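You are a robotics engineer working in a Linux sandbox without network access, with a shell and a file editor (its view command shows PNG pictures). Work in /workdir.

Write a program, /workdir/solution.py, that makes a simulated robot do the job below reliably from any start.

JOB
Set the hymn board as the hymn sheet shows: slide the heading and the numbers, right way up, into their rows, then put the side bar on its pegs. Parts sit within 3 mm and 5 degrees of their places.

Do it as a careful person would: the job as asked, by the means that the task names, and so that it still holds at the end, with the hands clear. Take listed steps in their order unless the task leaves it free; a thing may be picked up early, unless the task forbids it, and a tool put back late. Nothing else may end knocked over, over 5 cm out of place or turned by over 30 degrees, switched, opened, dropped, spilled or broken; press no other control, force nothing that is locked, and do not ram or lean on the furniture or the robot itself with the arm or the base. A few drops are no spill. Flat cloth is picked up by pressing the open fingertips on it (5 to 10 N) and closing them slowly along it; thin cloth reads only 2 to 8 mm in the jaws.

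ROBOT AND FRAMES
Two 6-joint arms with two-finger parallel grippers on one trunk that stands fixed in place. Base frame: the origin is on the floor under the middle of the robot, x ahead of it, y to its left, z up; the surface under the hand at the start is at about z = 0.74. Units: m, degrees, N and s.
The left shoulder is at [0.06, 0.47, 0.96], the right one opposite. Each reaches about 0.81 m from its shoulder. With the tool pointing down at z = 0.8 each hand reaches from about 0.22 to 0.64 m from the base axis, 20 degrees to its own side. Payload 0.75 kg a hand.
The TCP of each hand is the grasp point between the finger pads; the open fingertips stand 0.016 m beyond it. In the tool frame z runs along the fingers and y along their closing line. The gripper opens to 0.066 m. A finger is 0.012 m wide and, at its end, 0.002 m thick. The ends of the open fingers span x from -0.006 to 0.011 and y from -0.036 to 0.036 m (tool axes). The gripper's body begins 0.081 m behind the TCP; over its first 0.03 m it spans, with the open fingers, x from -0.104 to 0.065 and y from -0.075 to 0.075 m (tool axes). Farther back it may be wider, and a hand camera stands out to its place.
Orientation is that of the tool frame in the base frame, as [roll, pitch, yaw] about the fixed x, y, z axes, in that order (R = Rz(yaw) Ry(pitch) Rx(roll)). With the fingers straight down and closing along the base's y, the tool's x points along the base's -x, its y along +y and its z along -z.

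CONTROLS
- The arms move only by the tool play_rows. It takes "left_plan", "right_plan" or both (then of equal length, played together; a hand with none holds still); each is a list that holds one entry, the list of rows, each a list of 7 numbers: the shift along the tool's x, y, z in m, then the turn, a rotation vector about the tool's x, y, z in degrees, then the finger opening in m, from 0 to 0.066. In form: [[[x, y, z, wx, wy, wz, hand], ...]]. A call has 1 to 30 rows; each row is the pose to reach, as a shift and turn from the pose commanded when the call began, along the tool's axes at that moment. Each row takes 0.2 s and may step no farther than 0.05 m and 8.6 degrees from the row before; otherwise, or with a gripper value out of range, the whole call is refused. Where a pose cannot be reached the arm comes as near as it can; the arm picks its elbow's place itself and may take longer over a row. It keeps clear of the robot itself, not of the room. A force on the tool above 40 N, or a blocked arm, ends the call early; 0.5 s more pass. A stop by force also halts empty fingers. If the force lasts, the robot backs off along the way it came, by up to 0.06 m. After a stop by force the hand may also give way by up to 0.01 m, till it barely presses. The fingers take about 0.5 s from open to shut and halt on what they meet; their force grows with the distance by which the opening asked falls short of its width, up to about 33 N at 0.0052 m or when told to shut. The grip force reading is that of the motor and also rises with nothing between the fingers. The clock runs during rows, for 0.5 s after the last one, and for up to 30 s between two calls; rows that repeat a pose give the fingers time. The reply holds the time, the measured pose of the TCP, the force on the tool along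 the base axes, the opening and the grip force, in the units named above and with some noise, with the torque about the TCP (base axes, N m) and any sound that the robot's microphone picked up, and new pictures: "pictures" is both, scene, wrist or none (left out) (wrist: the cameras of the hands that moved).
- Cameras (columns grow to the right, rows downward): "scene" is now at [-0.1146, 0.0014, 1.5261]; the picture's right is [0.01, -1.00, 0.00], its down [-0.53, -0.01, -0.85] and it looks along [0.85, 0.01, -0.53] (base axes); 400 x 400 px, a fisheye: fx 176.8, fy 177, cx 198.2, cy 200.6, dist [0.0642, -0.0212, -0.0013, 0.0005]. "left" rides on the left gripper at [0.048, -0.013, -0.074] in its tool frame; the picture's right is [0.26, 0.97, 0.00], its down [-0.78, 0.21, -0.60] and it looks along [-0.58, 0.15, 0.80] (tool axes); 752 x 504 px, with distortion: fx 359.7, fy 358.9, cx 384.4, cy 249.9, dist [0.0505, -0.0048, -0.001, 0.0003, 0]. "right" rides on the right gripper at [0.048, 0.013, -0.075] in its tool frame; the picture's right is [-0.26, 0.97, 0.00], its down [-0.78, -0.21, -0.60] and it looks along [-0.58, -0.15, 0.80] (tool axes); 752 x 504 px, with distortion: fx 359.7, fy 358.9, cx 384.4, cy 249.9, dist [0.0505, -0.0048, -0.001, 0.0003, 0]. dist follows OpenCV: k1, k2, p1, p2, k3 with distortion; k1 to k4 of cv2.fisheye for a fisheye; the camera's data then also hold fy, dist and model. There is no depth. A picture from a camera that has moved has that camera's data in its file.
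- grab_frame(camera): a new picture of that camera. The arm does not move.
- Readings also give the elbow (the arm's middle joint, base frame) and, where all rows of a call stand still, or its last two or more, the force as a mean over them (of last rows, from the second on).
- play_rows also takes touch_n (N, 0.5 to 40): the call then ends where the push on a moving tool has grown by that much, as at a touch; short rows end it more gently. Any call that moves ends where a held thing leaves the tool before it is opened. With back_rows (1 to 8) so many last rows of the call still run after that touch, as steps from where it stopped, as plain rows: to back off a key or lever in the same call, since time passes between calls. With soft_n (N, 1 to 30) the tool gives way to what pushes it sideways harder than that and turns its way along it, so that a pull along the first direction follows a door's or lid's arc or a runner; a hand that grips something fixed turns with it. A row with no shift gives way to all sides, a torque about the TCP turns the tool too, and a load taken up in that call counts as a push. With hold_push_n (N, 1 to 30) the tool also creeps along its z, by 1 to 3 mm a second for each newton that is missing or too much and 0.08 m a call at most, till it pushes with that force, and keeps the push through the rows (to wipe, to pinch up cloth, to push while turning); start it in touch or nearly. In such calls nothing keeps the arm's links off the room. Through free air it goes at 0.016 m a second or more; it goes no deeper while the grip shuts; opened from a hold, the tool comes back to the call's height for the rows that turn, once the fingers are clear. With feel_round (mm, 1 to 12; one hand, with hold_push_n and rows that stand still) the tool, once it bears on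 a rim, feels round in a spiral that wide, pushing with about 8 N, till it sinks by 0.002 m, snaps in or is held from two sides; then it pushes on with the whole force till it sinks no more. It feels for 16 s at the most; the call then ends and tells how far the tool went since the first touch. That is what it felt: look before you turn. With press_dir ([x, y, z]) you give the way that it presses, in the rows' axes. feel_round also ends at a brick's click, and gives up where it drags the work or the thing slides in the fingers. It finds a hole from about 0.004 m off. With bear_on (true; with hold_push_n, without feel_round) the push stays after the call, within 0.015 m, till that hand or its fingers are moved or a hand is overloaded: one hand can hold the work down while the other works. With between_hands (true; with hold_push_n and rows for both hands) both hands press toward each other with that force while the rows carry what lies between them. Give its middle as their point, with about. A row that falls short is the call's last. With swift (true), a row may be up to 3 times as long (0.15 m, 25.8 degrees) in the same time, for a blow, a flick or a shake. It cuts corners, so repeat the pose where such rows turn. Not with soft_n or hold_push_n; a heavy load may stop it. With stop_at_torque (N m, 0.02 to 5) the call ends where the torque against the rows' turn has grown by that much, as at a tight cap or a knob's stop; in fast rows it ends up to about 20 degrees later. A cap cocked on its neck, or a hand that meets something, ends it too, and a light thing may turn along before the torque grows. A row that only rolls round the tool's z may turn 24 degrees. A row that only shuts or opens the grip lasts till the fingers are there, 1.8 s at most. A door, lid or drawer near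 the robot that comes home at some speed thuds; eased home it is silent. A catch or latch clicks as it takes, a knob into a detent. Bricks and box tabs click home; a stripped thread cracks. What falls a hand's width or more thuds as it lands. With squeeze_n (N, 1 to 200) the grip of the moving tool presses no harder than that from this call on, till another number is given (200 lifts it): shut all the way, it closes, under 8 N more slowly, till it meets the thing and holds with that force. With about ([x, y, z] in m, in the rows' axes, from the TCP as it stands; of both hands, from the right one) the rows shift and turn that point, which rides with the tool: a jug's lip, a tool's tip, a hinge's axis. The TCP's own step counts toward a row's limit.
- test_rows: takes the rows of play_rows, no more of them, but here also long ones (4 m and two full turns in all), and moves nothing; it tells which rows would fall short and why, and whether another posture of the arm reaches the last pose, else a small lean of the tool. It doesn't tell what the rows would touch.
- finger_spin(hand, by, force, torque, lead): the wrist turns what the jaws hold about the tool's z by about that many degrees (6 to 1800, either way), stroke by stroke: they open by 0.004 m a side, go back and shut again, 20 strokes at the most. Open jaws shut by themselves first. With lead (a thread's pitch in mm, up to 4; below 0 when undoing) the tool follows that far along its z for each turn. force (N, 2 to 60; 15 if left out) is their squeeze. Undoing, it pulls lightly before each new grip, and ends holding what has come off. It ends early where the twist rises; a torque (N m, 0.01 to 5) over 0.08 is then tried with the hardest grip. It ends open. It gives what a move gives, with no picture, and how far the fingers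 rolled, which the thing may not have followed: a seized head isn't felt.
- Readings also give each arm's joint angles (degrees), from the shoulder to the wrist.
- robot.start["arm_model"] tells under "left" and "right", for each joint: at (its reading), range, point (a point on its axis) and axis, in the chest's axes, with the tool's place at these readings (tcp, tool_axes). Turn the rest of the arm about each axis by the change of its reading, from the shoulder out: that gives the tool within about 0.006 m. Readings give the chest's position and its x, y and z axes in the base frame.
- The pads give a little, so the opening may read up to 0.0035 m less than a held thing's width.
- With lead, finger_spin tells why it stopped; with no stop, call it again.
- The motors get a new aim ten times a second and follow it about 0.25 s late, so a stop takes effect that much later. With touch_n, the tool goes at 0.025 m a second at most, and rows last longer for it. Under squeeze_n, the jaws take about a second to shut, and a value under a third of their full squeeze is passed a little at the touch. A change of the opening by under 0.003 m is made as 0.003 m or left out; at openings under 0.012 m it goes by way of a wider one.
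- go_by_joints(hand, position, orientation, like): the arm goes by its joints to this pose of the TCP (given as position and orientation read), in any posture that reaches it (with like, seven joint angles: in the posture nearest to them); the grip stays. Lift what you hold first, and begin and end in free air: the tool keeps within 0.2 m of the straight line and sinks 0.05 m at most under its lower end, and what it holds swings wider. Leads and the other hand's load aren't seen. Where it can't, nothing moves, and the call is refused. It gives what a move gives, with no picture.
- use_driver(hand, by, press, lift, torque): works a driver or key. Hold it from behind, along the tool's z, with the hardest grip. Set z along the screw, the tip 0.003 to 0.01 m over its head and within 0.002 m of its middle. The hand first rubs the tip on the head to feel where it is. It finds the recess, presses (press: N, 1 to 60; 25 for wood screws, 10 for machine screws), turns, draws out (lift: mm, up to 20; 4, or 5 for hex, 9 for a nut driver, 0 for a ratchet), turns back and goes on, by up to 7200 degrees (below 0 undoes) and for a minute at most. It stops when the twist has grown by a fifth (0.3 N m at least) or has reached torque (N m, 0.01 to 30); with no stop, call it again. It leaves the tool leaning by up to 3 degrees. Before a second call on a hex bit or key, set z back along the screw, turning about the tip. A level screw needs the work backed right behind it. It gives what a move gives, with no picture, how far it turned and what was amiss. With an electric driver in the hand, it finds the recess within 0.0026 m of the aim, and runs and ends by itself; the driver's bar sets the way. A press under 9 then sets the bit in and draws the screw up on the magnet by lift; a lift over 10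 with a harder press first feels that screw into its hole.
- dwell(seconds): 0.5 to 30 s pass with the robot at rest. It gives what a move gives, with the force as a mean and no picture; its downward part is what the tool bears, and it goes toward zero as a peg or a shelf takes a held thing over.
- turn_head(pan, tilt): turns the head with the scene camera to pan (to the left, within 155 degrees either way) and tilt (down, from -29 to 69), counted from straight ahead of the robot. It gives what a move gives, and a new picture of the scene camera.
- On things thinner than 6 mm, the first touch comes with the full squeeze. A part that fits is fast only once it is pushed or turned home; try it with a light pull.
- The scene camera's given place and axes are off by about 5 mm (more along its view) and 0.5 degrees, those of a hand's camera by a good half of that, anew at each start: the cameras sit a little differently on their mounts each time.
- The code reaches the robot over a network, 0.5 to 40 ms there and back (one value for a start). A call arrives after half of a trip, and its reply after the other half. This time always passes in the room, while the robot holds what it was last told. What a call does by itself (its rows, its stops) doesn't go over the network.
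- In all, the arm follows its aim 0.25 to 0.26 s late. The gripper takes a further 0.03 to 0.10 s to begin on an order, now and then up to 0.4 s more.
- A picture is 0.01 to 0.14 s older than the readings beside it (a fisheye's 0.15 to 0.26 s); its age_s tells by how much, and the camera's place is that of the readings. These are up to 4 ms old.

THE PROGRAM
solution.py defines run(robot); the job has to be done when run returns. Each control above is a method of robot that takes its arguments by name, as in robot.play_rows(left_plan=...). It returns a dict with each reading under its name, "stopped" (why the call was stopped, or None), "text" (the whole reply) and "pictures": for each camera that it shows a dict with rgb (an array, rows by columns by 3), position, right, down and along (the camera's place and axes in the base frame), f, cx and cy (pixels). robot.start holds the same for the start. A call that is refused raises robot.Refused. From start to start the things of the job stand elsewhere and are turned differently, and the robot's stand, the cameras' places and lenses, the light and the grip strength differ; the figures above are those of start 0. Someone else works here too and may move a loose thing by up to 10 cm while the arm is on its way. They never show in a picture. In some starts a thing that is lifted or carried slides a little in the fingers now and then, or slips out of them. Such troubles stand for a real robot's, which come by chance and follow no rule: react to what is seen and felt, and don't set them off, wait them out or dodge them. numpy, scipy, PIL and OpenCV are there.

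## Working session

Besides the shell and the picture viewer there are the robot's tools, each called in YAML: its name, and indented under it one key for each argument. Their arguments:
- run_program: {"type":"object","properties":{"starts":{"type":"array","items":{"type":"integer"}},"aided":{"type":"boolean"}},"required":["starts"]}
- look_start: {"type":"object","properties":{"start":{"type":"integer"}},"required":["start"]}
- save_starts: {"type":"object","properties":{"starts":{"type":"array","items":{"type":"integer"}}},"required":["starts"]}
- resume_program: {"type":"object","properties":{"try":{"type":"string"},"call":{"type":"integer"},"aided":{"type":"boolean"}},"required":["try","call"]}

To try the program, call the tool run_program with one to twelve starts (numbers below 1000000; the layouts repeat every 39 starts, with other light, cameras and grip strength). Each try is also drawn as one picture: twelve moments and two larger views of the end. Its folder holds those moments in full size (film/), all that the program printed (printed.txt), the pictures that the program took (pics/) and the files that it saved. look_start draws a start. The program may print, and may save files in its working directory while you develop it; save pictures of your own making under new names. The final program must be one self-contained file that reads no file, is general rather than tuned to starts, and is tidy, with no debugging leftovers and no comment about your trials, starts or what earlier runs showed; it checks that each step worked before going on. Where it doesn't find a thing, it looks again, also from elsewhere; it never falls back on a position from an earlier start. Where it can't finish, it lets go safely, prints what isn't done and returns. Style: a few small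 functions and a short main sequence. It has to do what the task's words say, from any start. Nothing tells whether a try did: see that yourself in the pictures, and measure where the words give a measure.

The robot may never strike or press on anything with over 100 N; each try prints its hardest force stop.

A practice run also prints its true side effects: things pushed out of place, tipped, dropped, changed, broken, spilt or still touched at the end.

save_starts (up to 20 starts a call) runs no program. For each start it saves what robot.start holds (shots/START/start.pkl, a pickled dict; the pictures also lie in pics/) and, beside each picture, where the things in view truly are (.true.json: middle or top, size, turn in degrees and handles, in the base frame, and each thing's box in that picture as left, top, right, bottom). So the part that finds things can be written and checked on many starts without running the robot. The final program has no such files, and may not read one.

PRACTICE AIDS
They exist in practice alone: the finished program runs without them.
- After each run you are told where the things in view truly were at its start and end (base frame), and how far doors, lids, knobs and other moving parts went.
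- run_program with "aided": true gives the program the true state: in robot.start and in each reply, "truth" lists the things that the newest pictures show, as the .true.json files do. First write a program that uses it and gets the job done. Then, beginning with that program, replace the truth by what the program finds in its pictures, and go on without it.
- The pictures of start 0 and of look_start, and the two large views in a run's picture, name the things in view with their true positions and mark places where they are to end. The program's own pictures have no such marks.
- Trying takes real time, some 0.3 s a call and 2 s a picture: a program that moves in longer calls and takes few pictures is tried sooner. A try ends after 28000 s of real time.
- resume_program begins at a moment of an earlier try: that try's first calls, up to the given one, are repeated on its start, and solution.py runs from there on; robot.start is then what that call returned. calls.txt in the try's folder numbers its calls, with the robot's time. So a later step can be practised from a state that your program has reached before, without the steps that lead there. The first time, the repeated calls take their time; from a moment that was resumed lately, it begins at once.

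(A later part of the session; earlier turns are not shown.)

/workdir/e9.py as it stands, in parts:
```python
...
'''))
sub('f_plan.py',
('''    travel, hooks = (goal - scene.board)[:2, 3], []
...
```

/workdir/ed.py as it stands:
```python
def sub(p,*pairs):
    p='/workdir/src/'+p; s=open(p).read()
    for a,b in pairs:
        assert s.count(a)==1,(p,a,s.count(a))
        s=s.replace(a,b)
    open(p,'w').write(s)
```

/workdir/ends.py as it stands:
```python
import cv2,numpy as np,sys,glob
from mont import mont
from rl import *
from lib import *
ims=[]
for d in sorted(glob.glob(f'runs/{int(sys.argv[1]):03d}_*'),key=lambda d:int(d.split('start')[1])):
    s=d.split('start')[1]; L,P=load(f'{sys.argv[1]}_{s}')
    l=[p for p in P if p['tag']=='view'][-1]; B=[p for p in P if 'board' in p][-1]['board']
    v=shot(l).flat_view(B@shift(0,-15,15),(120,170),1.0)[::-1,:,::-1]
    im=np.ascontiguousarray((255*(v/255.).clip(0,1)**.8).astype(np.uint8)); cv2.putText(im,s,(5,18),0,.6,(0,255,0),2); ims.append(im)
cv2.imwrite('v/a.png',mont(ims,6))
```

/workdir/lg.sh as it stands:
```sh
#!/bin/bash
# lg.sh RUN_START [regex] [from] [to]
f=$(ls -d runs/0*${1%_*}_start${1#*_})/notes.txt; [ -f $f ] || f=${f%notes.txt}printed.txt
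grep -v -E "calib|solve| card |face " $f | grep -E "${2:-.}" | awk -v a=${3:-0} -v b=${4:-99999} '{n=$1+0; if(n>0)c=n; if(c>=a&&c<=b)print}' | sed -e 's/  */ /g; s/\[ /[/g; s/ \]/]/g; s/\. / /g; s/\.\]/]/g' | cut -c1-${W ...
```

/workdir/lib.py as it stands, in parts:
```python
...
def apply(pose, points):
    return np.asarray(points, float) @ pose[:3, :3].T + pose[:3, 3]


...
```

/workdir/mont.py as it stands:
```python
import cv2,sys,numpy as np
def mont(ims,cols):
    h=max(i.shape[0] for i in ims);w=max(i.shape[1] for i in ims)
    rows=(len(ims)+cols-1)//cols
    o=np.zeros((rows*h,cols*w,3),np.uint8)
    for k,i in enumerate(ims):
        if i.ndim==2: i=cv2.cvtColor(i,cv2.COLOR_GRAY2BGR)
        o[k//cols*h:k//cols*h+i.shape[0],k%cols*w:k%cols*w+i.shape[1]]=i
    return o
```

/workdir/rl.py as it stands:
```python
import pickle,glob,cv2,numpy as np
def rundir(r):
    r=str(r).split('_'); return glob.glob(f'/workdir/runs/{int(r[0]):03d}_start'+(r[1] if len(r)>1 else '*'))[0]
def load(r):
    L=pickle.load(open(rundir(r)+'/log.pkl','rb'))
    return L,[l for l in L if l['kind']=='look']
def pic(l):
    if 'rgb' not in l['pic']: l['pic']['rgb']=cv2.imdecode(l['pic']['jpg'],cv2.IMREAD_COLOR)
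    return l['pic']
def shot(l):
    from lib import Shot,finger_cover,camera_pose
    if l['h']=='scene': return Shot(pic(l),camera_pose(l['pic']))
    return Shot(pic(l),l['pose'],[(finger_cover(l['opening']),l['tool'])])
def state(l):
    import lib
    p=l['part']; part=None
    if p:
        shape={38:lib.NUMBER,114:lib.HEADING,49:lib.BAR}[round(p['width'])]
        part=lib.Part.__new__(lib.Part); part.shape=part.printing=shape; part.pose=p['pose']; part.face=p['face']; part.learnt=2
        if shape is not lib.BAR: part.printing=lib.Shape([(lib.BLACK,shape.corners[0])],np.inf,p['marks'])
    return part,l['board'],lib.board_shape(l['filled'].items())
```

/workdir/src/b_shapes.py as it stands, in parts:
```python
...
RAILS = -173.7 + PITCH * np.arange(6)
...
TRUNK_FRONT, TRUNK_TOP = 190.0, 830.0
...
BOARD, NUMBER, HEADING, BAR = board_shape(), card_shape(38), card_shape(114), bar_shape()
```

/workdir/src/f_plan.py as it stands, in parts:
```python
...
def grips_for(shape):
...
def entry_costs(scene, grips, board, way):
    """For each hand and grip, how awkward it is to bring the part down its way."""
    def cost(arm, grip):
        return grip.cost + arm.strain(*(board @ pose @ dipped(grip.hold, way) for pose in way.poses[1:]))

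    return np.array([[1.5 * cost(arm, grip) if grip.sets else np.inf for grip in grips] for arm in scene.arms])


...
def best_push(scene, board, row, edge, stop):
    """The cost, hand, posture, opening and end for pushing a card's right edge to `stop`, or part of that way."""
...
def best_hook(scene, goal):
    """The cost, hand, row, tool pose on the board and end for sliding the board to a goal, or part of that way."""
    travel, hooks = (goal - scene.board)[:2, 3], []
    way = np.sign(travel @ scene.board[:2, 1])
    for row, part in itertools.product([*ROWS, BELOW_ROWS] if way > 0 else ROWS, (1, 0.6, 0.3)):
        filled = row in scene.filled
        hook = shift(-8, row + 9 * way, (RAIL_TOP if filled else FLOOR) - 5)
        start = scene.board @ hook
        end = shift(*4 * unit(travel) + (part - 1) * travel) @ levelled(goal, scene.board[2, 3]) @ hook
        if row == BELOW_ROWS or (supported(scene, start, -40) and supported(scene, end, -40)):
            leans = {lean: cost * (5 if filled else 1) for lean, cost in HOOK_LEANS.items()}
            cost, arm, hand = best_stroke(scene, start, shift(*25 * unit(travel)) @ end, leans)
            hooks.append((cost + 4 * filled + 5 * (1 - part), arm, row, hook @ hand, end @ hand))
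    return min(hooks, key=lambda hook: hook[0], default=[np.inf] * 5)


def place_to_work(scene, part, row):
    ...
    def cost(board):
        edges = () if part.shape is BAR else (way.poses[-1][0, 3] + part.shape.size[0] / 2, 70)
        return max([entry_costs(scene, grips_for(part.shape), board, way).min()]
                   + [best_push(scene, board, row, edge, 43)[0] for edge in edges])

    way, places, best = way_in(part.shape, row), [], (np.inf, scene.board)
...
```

```bash
cd /workdir && cat > e10.py <<'E'
from ed import sub
sub('f_plan.py',
('cost + 4 * filled','cost + 2.5 * filled'),
('''        edges = () if part.shape is BAR else (way.poses[-1][0, 3] + part.shape.size[0] / 2, 70)
        return max([entry_costs(scene, grips_for(part.shape), board, way).min()]
                   + [best_push(scene, board, row, edge, 43)[0] for edge in edges])
''','''        entry = entry_costs(scene, grips_for(part.shape), board, way).min()
        if part.shape is BAR:
            return entry + max(0, TRUNK_FRONT + 60 - apply(board, [0, RAILS[0], 0])[0]) / 15
        edges = way.poses[-1][0, 3] + part.shape.size[0] / 2, 70
        return max(entry, *(best_push(scene, board, row, edge, 43)[0] for edge in edges))
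'''))
E
python3 e10.py && ./build.sh dev.py
(timeout 570 python3 feas3.py 0 0 2 4 5 6 8 9 11 13 14 > fa.txt 2>&1 &) ; timeout 570 python3 feas3.py 0 16 18 19 24 27 30 32 33 38 > fb.txt 2>&1; sleep 20; cat fa.txt fb.txt | sed -E 's/ (l-?[0-9]+)?(r-?[0-9]+)+ / /g; s/ (l-?[0-9]+)?(r-?[0-9]+)+ / /g; s/ (l-?[0-9]+)?(r-?[0-9]+)+ / /g; s/ (l-?[0-9]+)?(r-?[0-9]+)+ / /g'; python3 feas3.py 20 2 8 11 13 15 | sed -E 's/ (l-?[0-9]+)?(r-?[0-9]+)+ / /g; s/ (l-?[0-9]+)?(r-?[0-9]+)+ / /g'
```

```text
0 [448.  61.] l20 l4 l20 l4 l4 l4 l12 l12 [-74l20@101] H541:r4 [+45l0@-82F] B:l-4 [+30l0@-201] 8
2 [524. -62.] [-105r10@-21] H579:r4 [+105r0@-201] [-30r0@-143F] B:l-20r4 [+30r0@-201] 10
4 [434.  39.] l20 l20 l26 l4 l4 l4 l4 [-90l20@101] H499:r4 [+90l0@-82F] B:l-4r4 8
5 [529.  98.] l20 l12 l12 l20 l20 l-4 l26l20 r20l20 l20 r26l26 r20l26 r26l26 draw0.9 H582:r-20l20 B:l-4 10
6 [436. 141.] l20 l20 l20 l4 l4 l20 l4 l20 l20 l20 [-60l10@101] H530:r-12l20 [+60l0@-21F] B:l-4 7
8 [449. -48.] [-75r0@-82] H517:r12 [+75r0@-82F] B:l-12r4 10
9 [583.  61.] [-135l20@-21] l31 l31 l20 l20 l31 [+90l0@-201] l26 l20 [+45l0@-201] l20 draw1.6 [-90l0@-82F] [-60l0@-21F] H601:r-20(6.9) [+75l0@-201] B:l-12r20(6.5) [+75l0@-201] 8
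11 [483. -60.] H601:r-4 B:l-12r4 10
13 [550. -44.] [-120r20@-21] H634:r-4 [+120r0@-201] B:l20r12 10
16 [558. 122.] [-75l0@-82] l26 l20 l20 l12 l12 l26 l26 l4 [+75l0@-201] l20 [-150l0@-21F] H609:r-20l20(8.1) [+90l10@-201] B:l-12 [+60l0@-201] 8
18 [431.  67.] [-90l0@-21] H520:r4 l20 l4 l4 l-4 [+90l0@-82] l20 l4 l4 l12 B:l-12 6
19 [438. 112.] l26 l12 l12 l4 l20 l20 l12 l12 l20 [-60l10@101] H573:r-12 [+45l0@-21F] B:l-4 [+15l0@-201] 6
24 [372.  61.] [-60l0@40] H446:r4 l20 l20 l4 l4 l12 l20 [+60l0@-21F] l4 l20 B:l-4 6
27 [529. 108.] [-90l0@-82] l20 l12 l26 l20 [+60l0@-82] l12 l-4 [+30l0@-143] l12 l20 [-149l0@-21F] H618:r-12l20 [+90l0@-21F] B:l20 [+60l0@-201] 7
30 [550. 117.] [-75l0@-82] l31 l20 l20 l12 l26 l20 l12 l4 [+75l0@-201] l12 [-150l0@-21F] H641:r31l20(7.2) [+90l10@-201] B:l-12 [+60l0@-201] 7
32 [526.  95.] [-75l0@-82] l26 l20 l12 l31 l4 [+75l0@-201] l31 l20 l26 [-150l0@-21F] H604:r-12 [+90l0@-21F] B:l20 [+60l0@-201] 7
33 [501.  70.] [-45l0@-82] l26 l12 l20 l20 l20 l4 [+45l0@-143] l20 l20 [-150l0@-21F] H544:r-4 [+105l0@-21F] B:l12 [+45l0@-201] 7
38 [549.  -4.] l31 l31 [-72l10@-82F] [-48l10@-21F] H575:r-4 B:l-12r12 [+120l0@-201] 10
2 [524. -62.] [-120r10@-21] H579:r4 l26r20 [+120r10@-201] l31r20(7.0) [-45r0@-82F] B:l-28r4(9.7) [+45r0@-201] 15
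8 [449. -48.] [-90r0@-82] H517:r4 l20r20 [+90r0@-82] l20r12 [-45r0@-82F] B:l-12r4(6.8) [+45r10@-201] 13
11 [483. -60.] l20r20 r20 l20r12 [-90r0@-82F] H601:r4 [+75r20@-201] B:l-12r4 [+15r0@-201] 13
13 [550. -44.] [-135r20@-21] H634:r-12 l26r20 [+135r0@-201] l31r20(7.1) [-30r0@-143F] B:l20r12 [+30r10@-201] 11
15 [451. -50.] [-90r0@-82] H470:r12 l20r20 [+90r0@-82] l20r4 B:l12r4(7.2) 12
```

run_program:
  starts: [119,155,126,133,117,122,125,131,134,147]

```text
start 119: the program ran to its end; ended at 1640 s after 835 calls; force stops 0; side effects: none; picture: runs/038_start119/film.png
truly, at the start (base frame, m): hymn board middle [0.524, -0.062, 0.754], turned -86.0 degrees; side bar middle [0.564, 0.336, 0.747], turned -105.0 degrees; number card middle [0.478, 0.132, 0.754], turned -92.0 degrees; number card middle [0.565, 0.193, 0.754], turned -95.0 degrees; number card middle [0.559, 0.125, 0.754], turned -96.0 degrees; number card middle [0.401, 0.206, 0.754], turned -97.0 degrees; number card middle [0.646, 0.187, 0.754], turned -93.0 degrees; number card middle [0.392, -0.343, 0.754], turned -90.0 degrees; number card middle [0.396, 0.138, 0.754], turned -94.0 degrees; number card middle [0.474, -0.339, 0.754], turned -87.0 degrees; number card middle [0.483, 0.2, 0.754], turned -95.0 degrees; number card middle [0.641, 0.119, 0.754], turned -96.0 degrees; number card middle [0.389, -0.275, 0.754], turned -87.0 degrees; number card middle [0.471, -0.271, 0.754], turned -86.0 degrees; heading card middle [0.579, -0.3, 0.754], turned -86.0 degrees; card rest middle [0.521, 0.163, 0.746], turned -95.0 degrees
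truly, at the end (base frame, m): hymn board middle [0.525, -0.057, 0.754], turned -85.0 degrees; side bar middle [0.511, -0.141, 0.759], turned -85.0 degrees; number card middle [0.382, -0.069, 0.754], turned -85.0 degrees; number card middle [0.386, -0.107, 0.754], turned -85.0 degrees; number card middle [0.568, -0.09, 0.754], turned -85.0 degrees; number card middle [0.447, -0.101, 0.754], turned -85.0 degrees; number card middle [0.439, -0.026, 0.754], turned -85.0 degrees; number card middle [0.507, -0.096, 0.754], turned -85.0 degrees; number card middle [0.504, -0.058, 0.754], turned -85.0 degrees; number card middle [0.443, -0.064, 0.754], turned -85.0 degrees; number card middle [0.5, -0.02, 0.754], turned -85.0 degrees; number card middle [0.379, -0.031, 0.754], turned -85.0 degrees; number card middle [0.561, -0.015, 0.754], turned -85.0 degrees; number card middle [0.565, -0.052, 0.754], turned -85.0 degrees; heading card middle [0.625, -0.047, 0.754], turned -85.0 degrees; brass keeper middle [0.397, -0.49, 0.748], turned -82.0 degrees

start 155: the program ran to its end; ended at 1652 s after 891 calls; force stops 0; side effects: none; picture: runs/038_start155/film.png
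truly, at the start (base frame, m): hymn board middle [0.549, -0.004, 0.754], turned -92.0 degrees; side bar middle [0.57, 0.398, 0.747], turned 75.0 degrees; number card middle [0.494, 0.206, 0.754], turned -86.0 degrees; number card middle [0.574, 0.277, 0.754], turned -89.0 degrees; number card middle [0.576, 0.209, 0.754], turned -89.0 degrees; number card middle [0.41, 0.272, 0.754], turned -90.0 degrees; number card middle [0.656, 0.28, 0.754], turned -87.0 degrees; number card middle [0.387, -0.243, 0.754], turned -91.0 degrees; number card middle [0.412, 0.204, 0.754], turned -88.0 degrees; number card middle [0.469, -0.241, 0.754], turned -88.0 degrees; number card middle [0.492, 0.274, 0.754], turned -88.0 degrees; number card middle [0.658, 0.212, 0.754], turned -89.0 degrees; number card middle [0.386, -0.175, 0.754], turned -89.0 degrees; number card middle [0.468, -0.173, 0.754], turned -87.0 degrees; heading card middle [0.575, -0.205, 0.754], turned -88.0 degrees; card rest middle [0.534, 0.242, 0.746], turned -88.0 degrees
truly, at the end (base frame, m): hymn board middle [0.546, -0.006, 0.754], turned -93.0 degrees; side bar middle [0.521, -0.088, 0.759], turned 88.0 degrees; number card middle [0.403, 0.001, 0.754], turned -93.0 degrees; number card middle [0.402, -0.037, 0.754], turned -93.0 degrees; number card middle [0.585, -0.045, 0.754], turned -93.0 degrees; number card middle [0.463, -0.04, 0.754], turned -93.0 degrees; number card middle [0.467, 0.037, 0.754], turned -93.0 degrees; number card middle [0.524, -0.042, 0.754], turned -93.0 degrees; number card middle [0.525, -0.004, 0.754], turned -93.0 degrees; number card middle [0.464, -0.001, 0.754], turned -93.0 degrees; number card middle [0.527, 0.034, 0.754], turned -93.0 degrees; number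 card middle [0.405, 0.039, 0.754], turned -93.0 degrees; number card middle [0.588, 0.031, 0.754], turned -93.0 degrees; number card middle [0.587, -0.007, 0.754], turned -93.0 degrees; heading card middle [0.647, -0.01, 0.754], turned -93.0 degrees; brass keeper middle [0.397, -0.44, 0.748], turned -82.0 degrees
156 trying again: the right arm was stopped: stopped in row 10 (right hand): the held thing left the tool; the commanded pose is now the measured one
298 trying again: the right arm was stopped: stopped in row 4 (right hand): the held thing left the tool; the commanded pose is now the measured one

start 126: the program ran to its end; ended at 1476 s after 763 calls; force stops 0; side effects: none; picture: runs/038_start126/film.png
truly, at the start (base frame, m): hymn board middle [0.583, 0.061, 0.754], turned -90.0 degrees; side bar middle [0.621, 0.403, 0.747], turned -95.0 degrees; number card middle [0.552, 0.229, 0.754], turned -82.0 degrees; number card middle [0.464, 0.289, 0.754], turned -87.0 degrees; number card middle [0.461, -0.261, 0.754], turned -77.0 degrees; number card middle [0.471, 0.221, 0.754], turned -84.0 degrees; number card middle [0.54, -0.24, 0.754], turned -74.0 degrees; number card middle [0.546, 0.297, 0.754], turned -85.0 degrees; number card middle [0.716, 0.244, 0.754], turned -86.0 degrees; number card middle [0.444, -0.195, 0.754], turned -75.0 degrees; number card middle [0.523, -0.174, 0.754], turned -73.0 degrees; heading card middle [0.635, -0.179, 0.754], turned -74.0 degrees; folded teal t-shirt middle [0.558, 0.643, 0.791], turned -90.0 degrees; folded teal t-shirt middle [0.56, 0.65, 0.771], turned -89.0 degrees; folded teal t-shirt middle [0.548, 0.644, 0.75], turned -91.0 degrees; card rest middle [0.571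, -0.196, 0.746], turned -75.0 degrees
truly, at the end (base frame, m): hymn board middle [0.586, 0.052, 0.754], turned -93.0 degrees; side bar middle [0.56, -0.03, 0.759], turned -93.0 degrees; number card middle [0.628, 0.088, 0.754], turned -93.0 degrees; number card middle [0.441, 0.022, 0.754], turned -93.0 degrees; number card middle [0.624, 0.012, 0.754], turned -93.0 degrees; number card middle [0.502, 0.019, 0.754], turned -93.0 degrees; number card middle [0.506, 0.095, 0.754], turned -93.0 degrees; number card middle [0.563, 0.015, 0.754], turned -93.0 degrees; number card middle [0.565, 0.053, 0.754], turned -93.0 degrees; number card middle [0.504, 0.057, 0.754], turned -93.0 degrees; number card middle [0.567, 0.09, 0.754], turned -93.0 degrees; number card middle [0.445, 0.098, 0.754], turned -93.0 degrees; number card middle [0.444, 0.06, 0.754], turned -93.0 degrees; number card middle [0.626, 0.05, 0.754], turned -93.0 degrees; heading card middle [0.686, 0.046, 0.754], turned -93.0 degrees; brass keeper middle [0.447, -0.465, 0.748], turned -98.0 degrees
161 trying again: a part is not where it was
646 trying again: the left arm did not get where it was sent

start 133: the program ran to its end; ended at 1405 s after 703 calls; force stops 0; side effects: none; picture: runs/038_start133/film.png
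truly, at the start (base frame, m): hymn board middle [0.558, 0.122, 0.754], turned -89.0 degrees; side bar middle [0.579, 0.494, 0.747], turned -93.0 degrees; number card middle [0.499, 0.297, 0.754], turned -87.0 degrees; number card middle [0.58, 0.367, 0.754], turned -90.0 degrees; number card middle [0.581, 0.299, 0.754], turned -90.0 degrees; number card middle [0.416, 0.364, 0.754], turned -91.0 degrees; number card middle [0.662, 0.368, 0.754], turned -88.0 degrees; number card middle [0.418, -0.135, 0.754], turned -106.0 degrees; number card middle [0.417, 0.296, 0.754], turned -89.0 degrees; number card middle [0.497, -0.155, 0.754], turned -103.0 degrees; number card middle [0.498, 0.365, 0.754], turned -89.0 degrees; number card middle [0.663, 0.3, 0.754], turned -90.0 degrees; number card middle [0.434, -0.069, 0.754], turned -104.0 degrees; number card middle [0.514, -0.089, 0.754], turned -102.0 degrees; heading card middle [0.609, -0.148, 0.754], turned -103.0 degrees; card rest middle [0.54, 0.332, 0.746], turned -89.0 degrees
truly, at the end (base frame, m): hymn board middle [0.557, 0.113, 0.754], turned -91.0 degrees; side bar middle [0.535, 0.03, 0.759], turned -91.0 degrees; number card middle [0.414, 0.117, 0.754], turned -91.0 degrees; number card middle [0.597, 0.113, 0.754], turned -91.0 degrees; number card middle [0.596, 0.074, 0.754], turned -91.0 degrees; number card middle [0.537, 0.152, 0.754], turned -91.0 degrees; number card middle [0.476, 0.153, 0.754], turned -91.0 degrees; number card middle [0.415, 0.155, 0.754], turned -91.0 degrees; number card middle [0.536, 0.114, 0.754], turned -91.0 degrees; number card middle [0.475, 0.115, 0.754], turned -91.0 degrees; number card middle [0.475, 0.077, 0.754], turned -91.0 degrees; number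 card middle [0.536, 0.076, 0.754], turned -91.0 degrees; number card middle [0.598, 0.151, 0.754], turned -91.0 degrees; number card middle [0.414, 0.078, 0.754], turned -91.0 degrees; heading card middle [0.658, 0.112, 0.754], turned -91.0 degrees; brass keeper middle [0.397, -0.415, 0.748], turned -98.0 degrees
172 trying again: a part is not where it was
217 trying again: a part is not where it was
490 trying again: the right arm was stopped: stopped in row 4 (right hand): the held thing left the tool; the commanded pose is now the measured one
535 trying again: the left arm was stopped: stopped in row 7 (left hand): the held thing left the tool; the commanded pose is now the measured one

start 117: the program ran to its end; ended at 1114 s after 568 calls; force stops 0; side effects: none; picture: runs/038_start117/film.png
truly, at the start (base frame, m): hymn board middle [0.448, 0.061, 0.754], turned -98.0 degrees; side bar middle [0.406, 0.461, 0.747], turned 85.0 degrees; number card middle [0.377, 0.265, 0.754], turned -87.0 degrees; number card middle [0.459, 0.333, 0.754], turned -91.0 degrees; number card middle [0.459, 0.265, 0.754], turned -91.0 degrees; number card middle [0.295, 0.333, 0.754], turned -92.0 degrees; number card middle [0.541, 0.333, 0.754], turned -89.0 degrees; number card middle [0.353, -0.191, 0.754], turned -91.0 degrees; number card middle [0.295, 0.265, 0.754], turned -90.0 degrees; number card middle [0.435, -0.19, 0.754], turned -88.0 degrees; number card middle [0.377, 0.333, 0.754], turned -90.0 degrees; number card middle [0.541, 0.265, 0.754], turned -91.0 degrees; number card middle [0.352, -0.123, 0.754], turned -89.0 degrees; number card middle [0.434, -0.122, 0.754], turned -87.0 degrees; heading card middle [0.541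, -0.154, 0.754], turned -88.0 degrees; card rest middle [0.418, 0.299, 0.746], turned -90.0 degrees
truly, at the end (base frame, m): hymn board middle [0.459, 0.056, 0.754], turned -98.0 degrees; side bar middle [0.427, -0.023, 0.759], turned 82.0 degrees; number card middle [0.318, 0.076, 0.754], turned -98.0 degrees; number card middle [0.312, 0.039, 0.754], turned -98.0 degrees; number card middle [0.494, 0.014, 0.754], turned -98.0 degrees; number card middle [0.373, 0.03, 0.754], turned -98.0 degrees; number card middle [0.438, 0.06, 0.754], turned -98.0 degrees; number card middle [0.323, 0.114, 0.754], turned -98.0 degrees; number card middle [0.383, 0.106, 0.754], turned -98.0 degrees; number card middle [0.378, 0.068, 0.754], turned -98.0 degrees; number card middle [0.444, 0.097, 0.754], turned -98.0 degrees; number card middle [0.433, 0.022, 0.754], turned -98.0 degrees; number card middle [0.504, 0.089, 0.754], turned -98.0 degrees; number card middle [0.499, 0.051, 0.754], turned -98.0 degrees; heading card middle [0.559, 0.043, 0.754], turned -98.0 degrees; brass keeper middle [0.297, -0.465, 0.748], turned -98.0 degrees
231 trying again: the left arm was stopped: stopped in row 11 (left hand): the held thing left the tool; the commanded pose is now the measured one

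start 122: the program ran to its end; ended at 1636 s after 843 calls; force stops 0; side effects: none; picture: runs/038_start122/film.png
truly, at the start (base frame, m): hymn board middle [0.529, 0.098, 0.754], turned 95.0 degrees; side bar middle [0.575, 0.463, 0.747], turned -84.0 degrees; number card middle [0.47, 0.298, 0.754], turned -87.0 degrees; number card middle [0.551, 0.367, 0.754], turned -90.0 degrees; number card middle [0.552, 0.299, 0.754], turned -90.0 degrees; number card middle [0.387, 0.365, 0.754], turned -91.0 degrees; number card middle [0.633, 0.368, 0.754], turned -88.0 degrees; number card middle [0.433, -0.177, 0.754], turned -86.0 degrees; number card middle [0.388, 0.297, 0.754], turned -89.0 degrees; number card middle [0.515, -0.168, 0.754], turned -83.0 degrees; number card middle [0.469, 0.366, 0.754], turned -89.0 degrees; number card middle [0.634, 0.3, 0.754], turned -90.0 degrees; number card middle [0.426, -0.11, 0.754], turned -84.0 degrees; number card middle [0.507, -0.101, 0.754], turned -82.0 degrees; heading card middle [0.617, -0.123, 0.754], turned -83.0 degrees; card rest middle [0.552, -0.13, 0.746], turned -84.0 degrees
truly, at the end (base frame, m): hymn board middle [0.528, 0.096, 0.754], turned 95.0 degrees; side bar middle [0.543, 0.181, 0.759], turned -85.0 degrees; number card middle [0.492, 0.054, 0.754], turned 95.0 degrees; number card middle [0.489, 0.092, 0.754], turned 95.0 degrees; number card middle [0.486, 0.13, 0.754], turned 95.0 degrees; number card middle [0.553, 0.06, 0.754], turned 95.0 degrees; number card middle [0.614, 0.065, 0.754], turned 95.0 degrees; number card middle [0.675, 0.07, 0.754], turned 95.0 degrees; number card middle [0.549, 0.097, 0.754], turned 95.0 degrees; number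 card middle [0.611, 0.103, 0.754], turned 95.0 degrees; number card middle [0.607, 0.14, 0.754], turned 95.0 degrees; number card middle [0.546, 0.135, 0.754], turned 95.0 degrees; number card middle [0.671, 0.108, 0.754], turned 95.0 degrees; number card middle [0.668, 0.146, 0.754], turned 95.0 degrees; heading card middle [0.428, 0.087, 0.754], turned 95.0 degrees; brass keeper middle [0.397, -0.415, 0.748], turned -98.0 degrees
282 trying again: the part does not go in
298 trying again: the fingers missed the part

start 125: the program ran to its end; ended at 1900 s after 960 calls; force stops 0; side effects: none; picture: runs/038_start125/film.png
truly, at the start (base frame, m): hymn board middle [0.449, -0.048, 0.754], turned -84.0 degrees; side bar middle [0.449, 0.351, 0.747], turned -101.0 degrees; number card middle [0.386, 0.147, 0.754], turned -92.0 degrees; number card middle [0.473, 0.209, 0.754], turned -95.0 degrees; number card middle [0.468, 0.141, 0.754], turned -95.0 degrees; number card middle [0.31, 0.221, 0.754], turned -97.0 degrees; number card middle [0.555, 0.202, 0.754], turned -93.0 degrees; number card middle [0.34, -0.353, 0.754], turned -81.0 degrees; number card middle [0.305, 0.153, 0.754], turned -94.0 degrees; number card middle [0.42, -0.337, 0.754], turned -78.0 degrees; number card middle [0.392, 0.215, 0.754], turned -95.0 degrees; number card middle [0.55, 0.135, 0.754], turned -96.0 degrees; number card middle [0.326, -0.287, 0.754], turned -78.0 degrees; number card middle [0.406, -0.27, 0.754], turned -77.0 degrees; heading card middle [0.517, -0.282, 0.754], turned -77.0 degrees; card rest middle [0.43, 0.178, 0.746], turned -94.0 degrees
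truly, at the end (base frame, m): hymn board middle [0.444, -0.039, 0.754], turned -80.0 degrees; side bar middle [0.436, -0.125, 0.759], turned -80.0 degrees; number card middle [0.302, -0.064, 0.754], turned -80.0 degrees; number card middle [0.309, -0.101, 0.754], turned -80.0 degrees; number card middle [0.489, -0.07, 0.754], turned -80.0 degrees; number card middle [0.369, -0.09, 0.754], turned -80.0 degrees; number card middle [0.356, -0.015, 0.754], turned -80.0 degrees; number card middle [0.43, -0.08, 0.754], turned -80.0 degrees; number card middle [0.422, -0.042, 0.754], turned -80.0 degrees; number card middle [0.362, -0.053, 0.754], turned -80.0 degrees; number card middle [0.416, -0.005, 0.754], turned -80.0 degrees; number card middle [0.296, -0.026, 0.754], turned -80.0 degrees; number card middle [0.476, 0.005, 0.754], turned -80.0 degrees; number card middle [0.483, -0.032, 0.754], turned -80.0 degrees; heading card middle [0.543, -0.022, 0.754], turned -81.0 degrees; folded teal t-shirt middle [0.408, 0.543, 0.791], turned -90.0 degrees
396 trying again: the right arm was stopped: stopped in row 13 (right hand): the held thing left the tool; the commanded pose is now the measured one
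598 trying again: the right arm was stopped: stopped in row 30 (right hand): the held thing left the tool; the commanded pose is now the measured one

start 131: the program ran to its end; ended at 1185 s after 581 calls; force stops 0; side effects: none; picture: runs/038_start131/film.png
truly, at the start (base frame, m): hymn board middle [0.5, 0.154, 0.754], turned -83.0 degrees; side bar middle [0.508, 0.554, 0.747], turned 93.0 degrees; number card middle [0.438, 0.341, 0.754], turned -87.0 degrees; number card middle [0.52, 0.409, 0.754], turned -91.0 degrees; number card middle [0.52, 0.341, 0.754], turned -91.0 degrees; number card middle [0.356, 0.409, 0.754], turned -92.0 degrees; number card middle [0.602, 0.409, 0.754], turned -89.0 degrees; number card middle [0.416, -0.133, 0.754], turned -92.0 degrees; number card middle [0.356, 0.341, 0.754], turned -90.0 degrees; number card middle [0.498, -0.133, 0.754], turned -90.0 degrees; number card middle [0.438, 0.409, 0.754], turned -90.0 degrees; number card middle [0.602, 0.341, 0.754], turned -91.0 degrees; number card middle [0.416, -0.065, 0.754], turned -90.0 degrees; number card middle [0.498, -0.065, 0.754], turned -89.0 degrees; heading card middle [0.605, -0.099, 0.754], turned -89.0 degrees; card rest middle [0.479, 0.375, 0.746], turned -90.0 degrees
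truly, at the end (base frame, m): hymn board middle [0.497, 0.148, 0.754], turned -84.0 degrees; side bar middle [0.485, 0.063, 0.759], turned 96.0 degrees; number card middle [0.355, 0.134, 0.754], turned -84.0 degrees; number card middle [0.537, 0.153, 0.754], turned -84.0 degrees; number card middle [0.541, 0.115, 0.754], turned -84.0 degrees; number card middle [0.42, 0.103, 0.754], turned -84.0 degrees; number card middle [0.412, 0.178, 0.754], turned -84.0 degrees; number card middle [0.352, 0.172, 0.754], turned -84.0 degrees; number card middle [0.477, 0.147, 0.754], turned -84.0 degrees; number card middle [0.416, 0.141, 0.754], turned -84.0 degrees; number card middle [0.473, 0.185, 0.754], turned -84.0 degrees; number card middle [0.481, 0.109, 0.754], turned -84.0 degrees; number card middle [0.533, 0.191, 0.754], turned -84.0 degrees; number card middle [0.359, 0.097, 0.754], turned -84.0 degrees; heading card middle [0.598, 0.159, 0.754], turned -84.0 degrees; raffle sign middle [0.342, -0.565, 0.768], turned -90.0 degrees

start 134: the program ran to its end; ended at 1547 s after 777 calls; force stops 0; side effects: none; picture: runs/038_start134/film.png
truly, at the start (base frame, m): hymn board middle [0.432, 0.058, 0.754], turned 86.0 degrees; side bar middle [0.406, 0.483, 0.747], turned -88.0 degrees; number card middle [0.404, 0.277, 0.754], turned -85.0 degrees; number card middle [0.483, 0.348, 0.754], turned -89.0 degrees; number card middle [0.486, 0.28, 0.754], turned -89.0 degrees; number card middle [0.319, 0.342, 0.754], turned -90.0 degrees; number card middle [0.565, 0.351, 0.754], turned -87.0 degrees; number card middle [0.32, -0.191, 0.754], turned -102.0 degrees; number card middle [0.322, 0.274, 0.754], turned -88.0 degrees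; number card middle [0.401, -0.205, 0.754], turned -100.0 degrees; number card middle [0.401, 0.345, 0.754], turned -88.0 degrees; number card middle [0.568, 0.283, 0.754], turned -89.0 degrees; number card middle [0.332, -0.124, 0.754], turned -100.0 degrees; number card middle [0.413, -0.138, 0.754], turned -99.0 degrees; heading card middle [0.512, -0.191, 0.754], turned -99.0 degrees; card rest middle [0.447, -0.179, 0.746], turned -100.0 degrees
truly, at the end (base frame, m): hymn board middle [0.433, 0.054, 0.754], turned 85.0 degrees; side bar middle [0.461, 0.135, 0.759], turned -95.0 degrees; number card middle [0.39, 0.019, 0.754], turned 85.0 degrees; number card middle [0.393, 0.057, 0.754], turned 85.0 degrees; number card middle [0.397, 0.095, 0.754], turned 85.0 degrees; number card middle [0.451, 0.014, 0.754], turned 85.0 degrees; number card middle [0.512, 0.009, 0.754], turned 85.0 degrees; number card middle [0.573, 0.003, 0.754], turned 85.0 degrees; number card middle [0.454, 0.052, 0.754], turned 85.0 degrees; number card middle [0.515, 0.046, 0.754], turned 85.0 degrees; number card middle [0.518, 0.084, 0.754], turned 85.0 degrees; number card middle [0.457, 0.089, 0.754], turned 85.0 degrees; number card middle [0.576, 0.041, 0.754], turned 85.0 degrees; number card middle [0.579, 0.079, 0.754], turned 85.0 degrees; heading card middle [0.333, 0.062, 0.754], turned 85.0 degrees; brass keeper middle [0.297, -0.465, 0.748], turned -98.0 degrees
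201 trying again: the board is not where it was
507 trying again: the right arm was stopped: stopped in row 5 (right hand): the held thing left the tool; the commanded pose is now the measured one

start 147: the program ran to its end; ended at 1269 s after 627 calls; force stops 0; side effects: none; picture: runs/038_start147/film.png
truly, at the start (base frame, m): hymn board middle [0.55, 0.117, 0.754], turned -89.0 degrees; side bar middle [0.542, 0.452, 0.747], turned -90.0 degrees; number card middle [0.469, 0.289, 0.754], turned -85.0 degrees; number card middle [0.548, 0.361, 0.754], turned -88.0 degrees; number card middle [0.551, 0.293, 0.754], turned -88.0 degrees; number card middle [0.384, 0.353, 0.754], turned -89.0 degrees; number card middle [0.63, 0.365, 0.754], turned -86.0 degrees; number card middle [0.45, -0.129, 0.754], turned -109.0 degrees; number card middle [0.388, 0.285, 0.754], turned -87.0 degrees; number card middle [0.529, -0.153, 0.754], turned -106.0 degrees; number card middle [0.466, 0.357, 0.754], turned -87.0 degrees; number card middle [0.633, 0.297, 0.754], turned -88.0 degrees; number card middle [0.47, -0.064, 0.754], turned -107.0 degrees; number card middle [0.549, -0.088, 0.754], turned -105.0 degrees; heading card middle [0.641, -0.151, 0.754], turned -106.0 degrees; card rest middle [0.509, 0.325, 0.746], turned -87.0 degrees
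truly, at the end (base frame, m): hymn board middle [0.552, 0.108, 0.754], turned -92.0 degrees; side bar middle [0.528, 0.026, 0.759], turned -92.0 degrees; number card middle [0.409, 0.113, 0.754], turned -92.0 degrees; number card middle [0.591, 0.107, 0.754], turned -92.0 degrees; number card middle [0.591, 0.069, 0.754], turned -92.0 degrees; number card middle [0.469, 0.073, 0.754], turned -92.0 degrees; number card middle [0.531, 0.109, 0.754], turned -92.0 degrees; number card middle [0.41, 0.151, 0.754], turned -92.0 degrees; number card middle [0.471, 0.149, 0.754], turned -92.0 degrees; number card middle [0.47, 0.111, 0.754], turned -92.0 degrees; number card middle [0.532, 0.147, 0.754], turned -92.0 degrees; number card middle [0.53, 0.071, 0.754], turned -92.0 degrees; number card middle [0.593, 0.145, 0.754], turned -92.0 degrees; number card middle [0.408, 0.075, 0.754], turned -92.0 degrees; heading card middle [0.652, 0.106, 0.754], turned -92.0 degrees; brass keeper middle [0.397, -0.415, 0.748], turned -98.0 degrees
510 trying again: a part is not where it was
527 trying again: a part is not where it was
```

```bash
cd /workdir && python3 ends.py 38 && cp v/a.png v/ends38.png; for s in 119 155 126 147; do echo == $s; W=150 ./lg.sh 38_$s "shift|lag|SET bar|trying|carry 49" 450 2000; done; for s in 126 133 147; do echo == $s; grep -B3 "trying again: a part\|did not get" runs/038_start$s/notes.txt | cut -c1-190; done
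```

```text
== 119
637/140 shift [-105.05 -9.5 0.09] 3.41 right [-8 -35.2 26.3 180 -10 90] [376.5 -68.4 766.2 180 -10 4.7]
644/141 lag [-18.36 7.67 -5.79] [12.9 8.5 -1.2]
645/141 lag [-2.32 3.33 -5.74] [11.4 5.7 -1.9]
704/156 carry 49.00 5.87 left [-90 20 -0] [0 14.35] [-15 -51.7 16.5 0 0 0]
725/161 carry 49.00 0.75 right [90 -4 -0] [-0 -18.92] [84.5 -21.2 8 0 0 0]
823/173 SET bar [83.8 -21.8 13.3 0.5 -0.3 -0.5]
823/173 shift [96.09 3.02 1.12] 0.00 right [-8 -195.4 23.2 180 0 90] [329.5 -72.5 762.1 180 0 4.7]
829/174 lag [17.23 -5.51 2.11] [-9.8 -5.6 5]
830/174 lag [-2.7 -1.37 1.85] [-9.4 -6.1 1.1]
== 155
720/149 shift [-120.5 2.78 1.15] 5.96 left [-8 -96.2 26.3 180 -10 90] [378.4 5.3 765.1 180 -10 -1.9]
727/150 lag [-19.51 -7.56 -7.19] [9.3 -7 -1.7]
728/150 lag [-9.2 -4.77 -5.83] [10.8 -4.4 8.7]
729/150 lag [-7.65 -4.17 -6.01] [11.8 -1.8 4.8]
738/153 shift [-60.06 -0.53 0.61] 4.07 left [-8 -35.2 26.3 180 -10 90] [391.2 4.3 765.7 180 -10 -1.9]
745/154 lag [-24.07 -8.84 -7.35] [14.5 -11.5 -1.3]
746/154 lag [22.52 10.81 -5.52] [6.1 -10.5 -0.8]
747/154 lag [9.77 5.53 -5.57] [-5.2 4 4.8]
756/157 shift [-28.81 -4.31 0] 3.36 left [-8 -35.2 26.3 180 -10 90] [391.2 3.7 766.3 180 -10 -1.9]
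763/158 lag [-17.38 -7.4 -6.04] [11.9 -12.4 -3]
764/158 lag [-4.24 -3.22 -7.81] [12.5 -9.6 -1.5]
765/158 lag [-4.01 -0.61 -8.08] [2.3 7.1 5.3]
822/173 carry 49.00 5.75 left [-90 20 -0] [0 14.35] [35 -51.7 16.5 0 0 0]
841/178 carry 49.00 0.75 right [90 -4 -0] [-0 -18.92] [84.5 -21.2 8 0 0 0]
876/185 SET bar [82 -21.1 12.7 0.3 -0.2 -0.2]
876/185 shift [108.52 -8.71 0.18] 0.33 left [-8 -195.4 23.2 180 0 90] [359 5.3 763 180 0 -1.9]
883/186 lag [17.93 9.85 -2.91] [-9.7 9.5 5.2]
884/186 lag [7.33 5.47 -2.49] [-10.8 7.3 6]
885/186 lag [-0.93 0.96 -1.39] [-8.9 0.6 5.7]
== 126
503/115 shift [-159.88 -3.72 0.89] 5.29 left [-8 -96.2 26.3 180 -10 90] [388.2 59.3 765.4 180 -10 -1.2]
510/116 lag [-18.96 -8.5 -7.55] [10.9 -6.5 -1.9]
511/116 lag [-8.6 -4.1 -6.46] [11.7 -3.8 8.6]
512/116 lag [-8.15 -4.02 -6.45] [13.8 -2.2 5.4]
520/119 shift [-75.34 -8.68 1.81] 2.98 left [-8 -33.4 26.2 180 0 90] [387 56.1 764.4 180 0 -1.2]
526/120 lag [-21.6 -8.56 -7.25] [9.9 -4.1 -1.5]
527/120 lag [-2.07 -2.23 -7.02] [8.2 0.4 2.1]
trying again: the left arm did not get where it was sent
668/150 shift [67.71 -4.56 0.28] 0.00 left [-8 -195.4 23.2 180 0 90] [308 58.2 762.9 180 0 -1.2]
675/151 lag [10.26 3.76 -1.14] [-7.9 8 3.1]
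676/151 lag [-0.24 1.02 -0.6] [-7.4 5.3 4]
681/152 carry 49.00 6.70 left [-90 12 -0] [0 15.94] [35 -51.7 16.5 0 0 0]
704/157 carry 49.00 2.34 right [90 -20 -0] [-0 -21.67] [84.5 -21.2 8 0 0 0]
749/164 SET bar [82.6 -21.5 12.8 0.2 -0 -0.2]
749/164 shift [76.58 0.47 1.06] 0.00 left [-8 -195.4 23.2 180 0 90] [383 56.9 762.1 180 0 -1.2]
756/165 lag [13.36 10.79 -3.31] [-10.5 6.3 6.3]
757/165 lag [13.25 10.85 -3.15] [-13.5 4.1 9.6]
758/165 lag [-6.82 -2.86 -2.75] [-12.8 5.5 6.7]
== 147
571/135 shift [81.37 0.23 -0.11] 0.00 left [-8 -189 23.2 180 0 -90] [309.9 116.8 763.3 180 0 -179.3]
578/136 lag [11.61 5.91 -2.33] [-8.5 5.1 6.5]
579/136 lag [-0.2 0.54 -2.55] [-8.6 2.8 6.1]
584/137 carry 49.00 3.09 left [-90 20 -0] [0 14.35] [84.5 -21.2 8 0 0 0]
614/142 SET bar [83.1 -22.3 11.3 0.3 0 -0.3]
614/142 shift [62.88 7.11 -0.48] 0.00 left [-8 -195.4 23.2 180 0 90] [363.5 117.9 763.7 180 0 0.7]
621/143 lag [20.73 10.61 -0.79] [-15.1 8.1 10.2]
622/143 lag [-4.7 -0.53 -1.01] [-9.8 4 4.4]
== 126
161/39   board 0.65 232 [446.1 54.5 739.2 -0. 0. -89.3] [-0.51 -1.1 -0.48 -0.19 0.12 0.2 ]
161/39   part 0.66 0.40 85 [17. 40.2 12.1 1.9 -0.5 0.5] [-10.59 0.42 0.15 1.89 -0.53 0.5 ] [ 7.18 0.13 0.58 -2.07 1.61 -1.04]
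161/39   face 0.29475617
trying again: a part is not where it was
--
637/143 push 2.95 left [ 90. -31. -0.] 23 47.00
641/144   board 0.76 377 [431.9 50.9 740.4 -0.3 -0.1 -90.3] [ 3.75 1.36 -1. 0.35 -0.15 0.43]
641/144   part 0.77 0.94 386 [ -0. 100.3 11.6 0.3 0.2 0. ] [-1.57 0.52 -0.11 -0.16 -0.04 -0.5 ] [ 0.2 0.13 -0.33 0.56 -0.28 -0.01]
trying again: the left arm did not get where it was sent
== 133
172/43   board 0.75 314 [484.9 120.2 739.2 -0.2 -0.5 -86.7] [-0.09 0.27 0.04 -0.26 0.12 0.08]
172/43   part 0.05 0.08 22 [ 24.8 -24.1 17.4 -0.1 0.2 0.5] [-1.11 -2.88 5.36 -0.11 0.25 0.53] [ 1.13 -0.74 -4.94 0.08 -0.26 -0.59]
172/43   face 0.67414963
trying again: a part is not where it was
--
217/55   board 0.66 285 [484.8 120.1 739.4 -0.2 -0.6 -86.7] [-0.33 0.37 0.78 -0.16 0.25 0.1 ]
217/55   part 0.95 0.54 149 [ 28.4 -21.1 11.1 1.6 0.5 -1.9] [ 0.28 0.05 -0.88 1.64 0.49 -1.91] [-0.12 -0.02 0.33 0.02 -0.24 0.3 ]
217/55   face 0.78260666
trying again: a part is not where it was
== 147
507/117   pushed [ 0.8 3.5 0.3 0.1 0.5 -0.1] [ -8.1 -12.8 2.3]
510/118   board 0.76 297 [414.1 110.5 739.9 0.1 -0.8 -87.2] [ 0.32 -0.06 0.16 0.1 0.24 0.06]
510/118   part 0.38 0.44 327 [ 92.8 100.6 10.9 0. 0.2 0.5] [10.04 -0.18 -1.06 0.02 0.23 0.46] [-11.79 0.54 4.66 1.03 5.43 -0.67]
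trying again: a part is not where it was
--
524/122   pushed [ 3.6 4.3 0.1 0.3 0.2 -0. ] [ -7.9 -12.8 3.3]
527/123   board 0.76 271 [413.9 110.5 739.7 0. -0.9 -87.3] [ 0.35 0.01 0.27 -0.08 0.18 0.07]
527/123   part 0.47 0.44 297 [ 86.5 100.6 10.1 -1.6 -1.4 0.8] [ 0.87 -0.16 -1.86 -1.61 -1.41 0.8 ] [-1. 0.6 6.06 2.68 7.79 -0.73]
trying again: a part is not where it was
```

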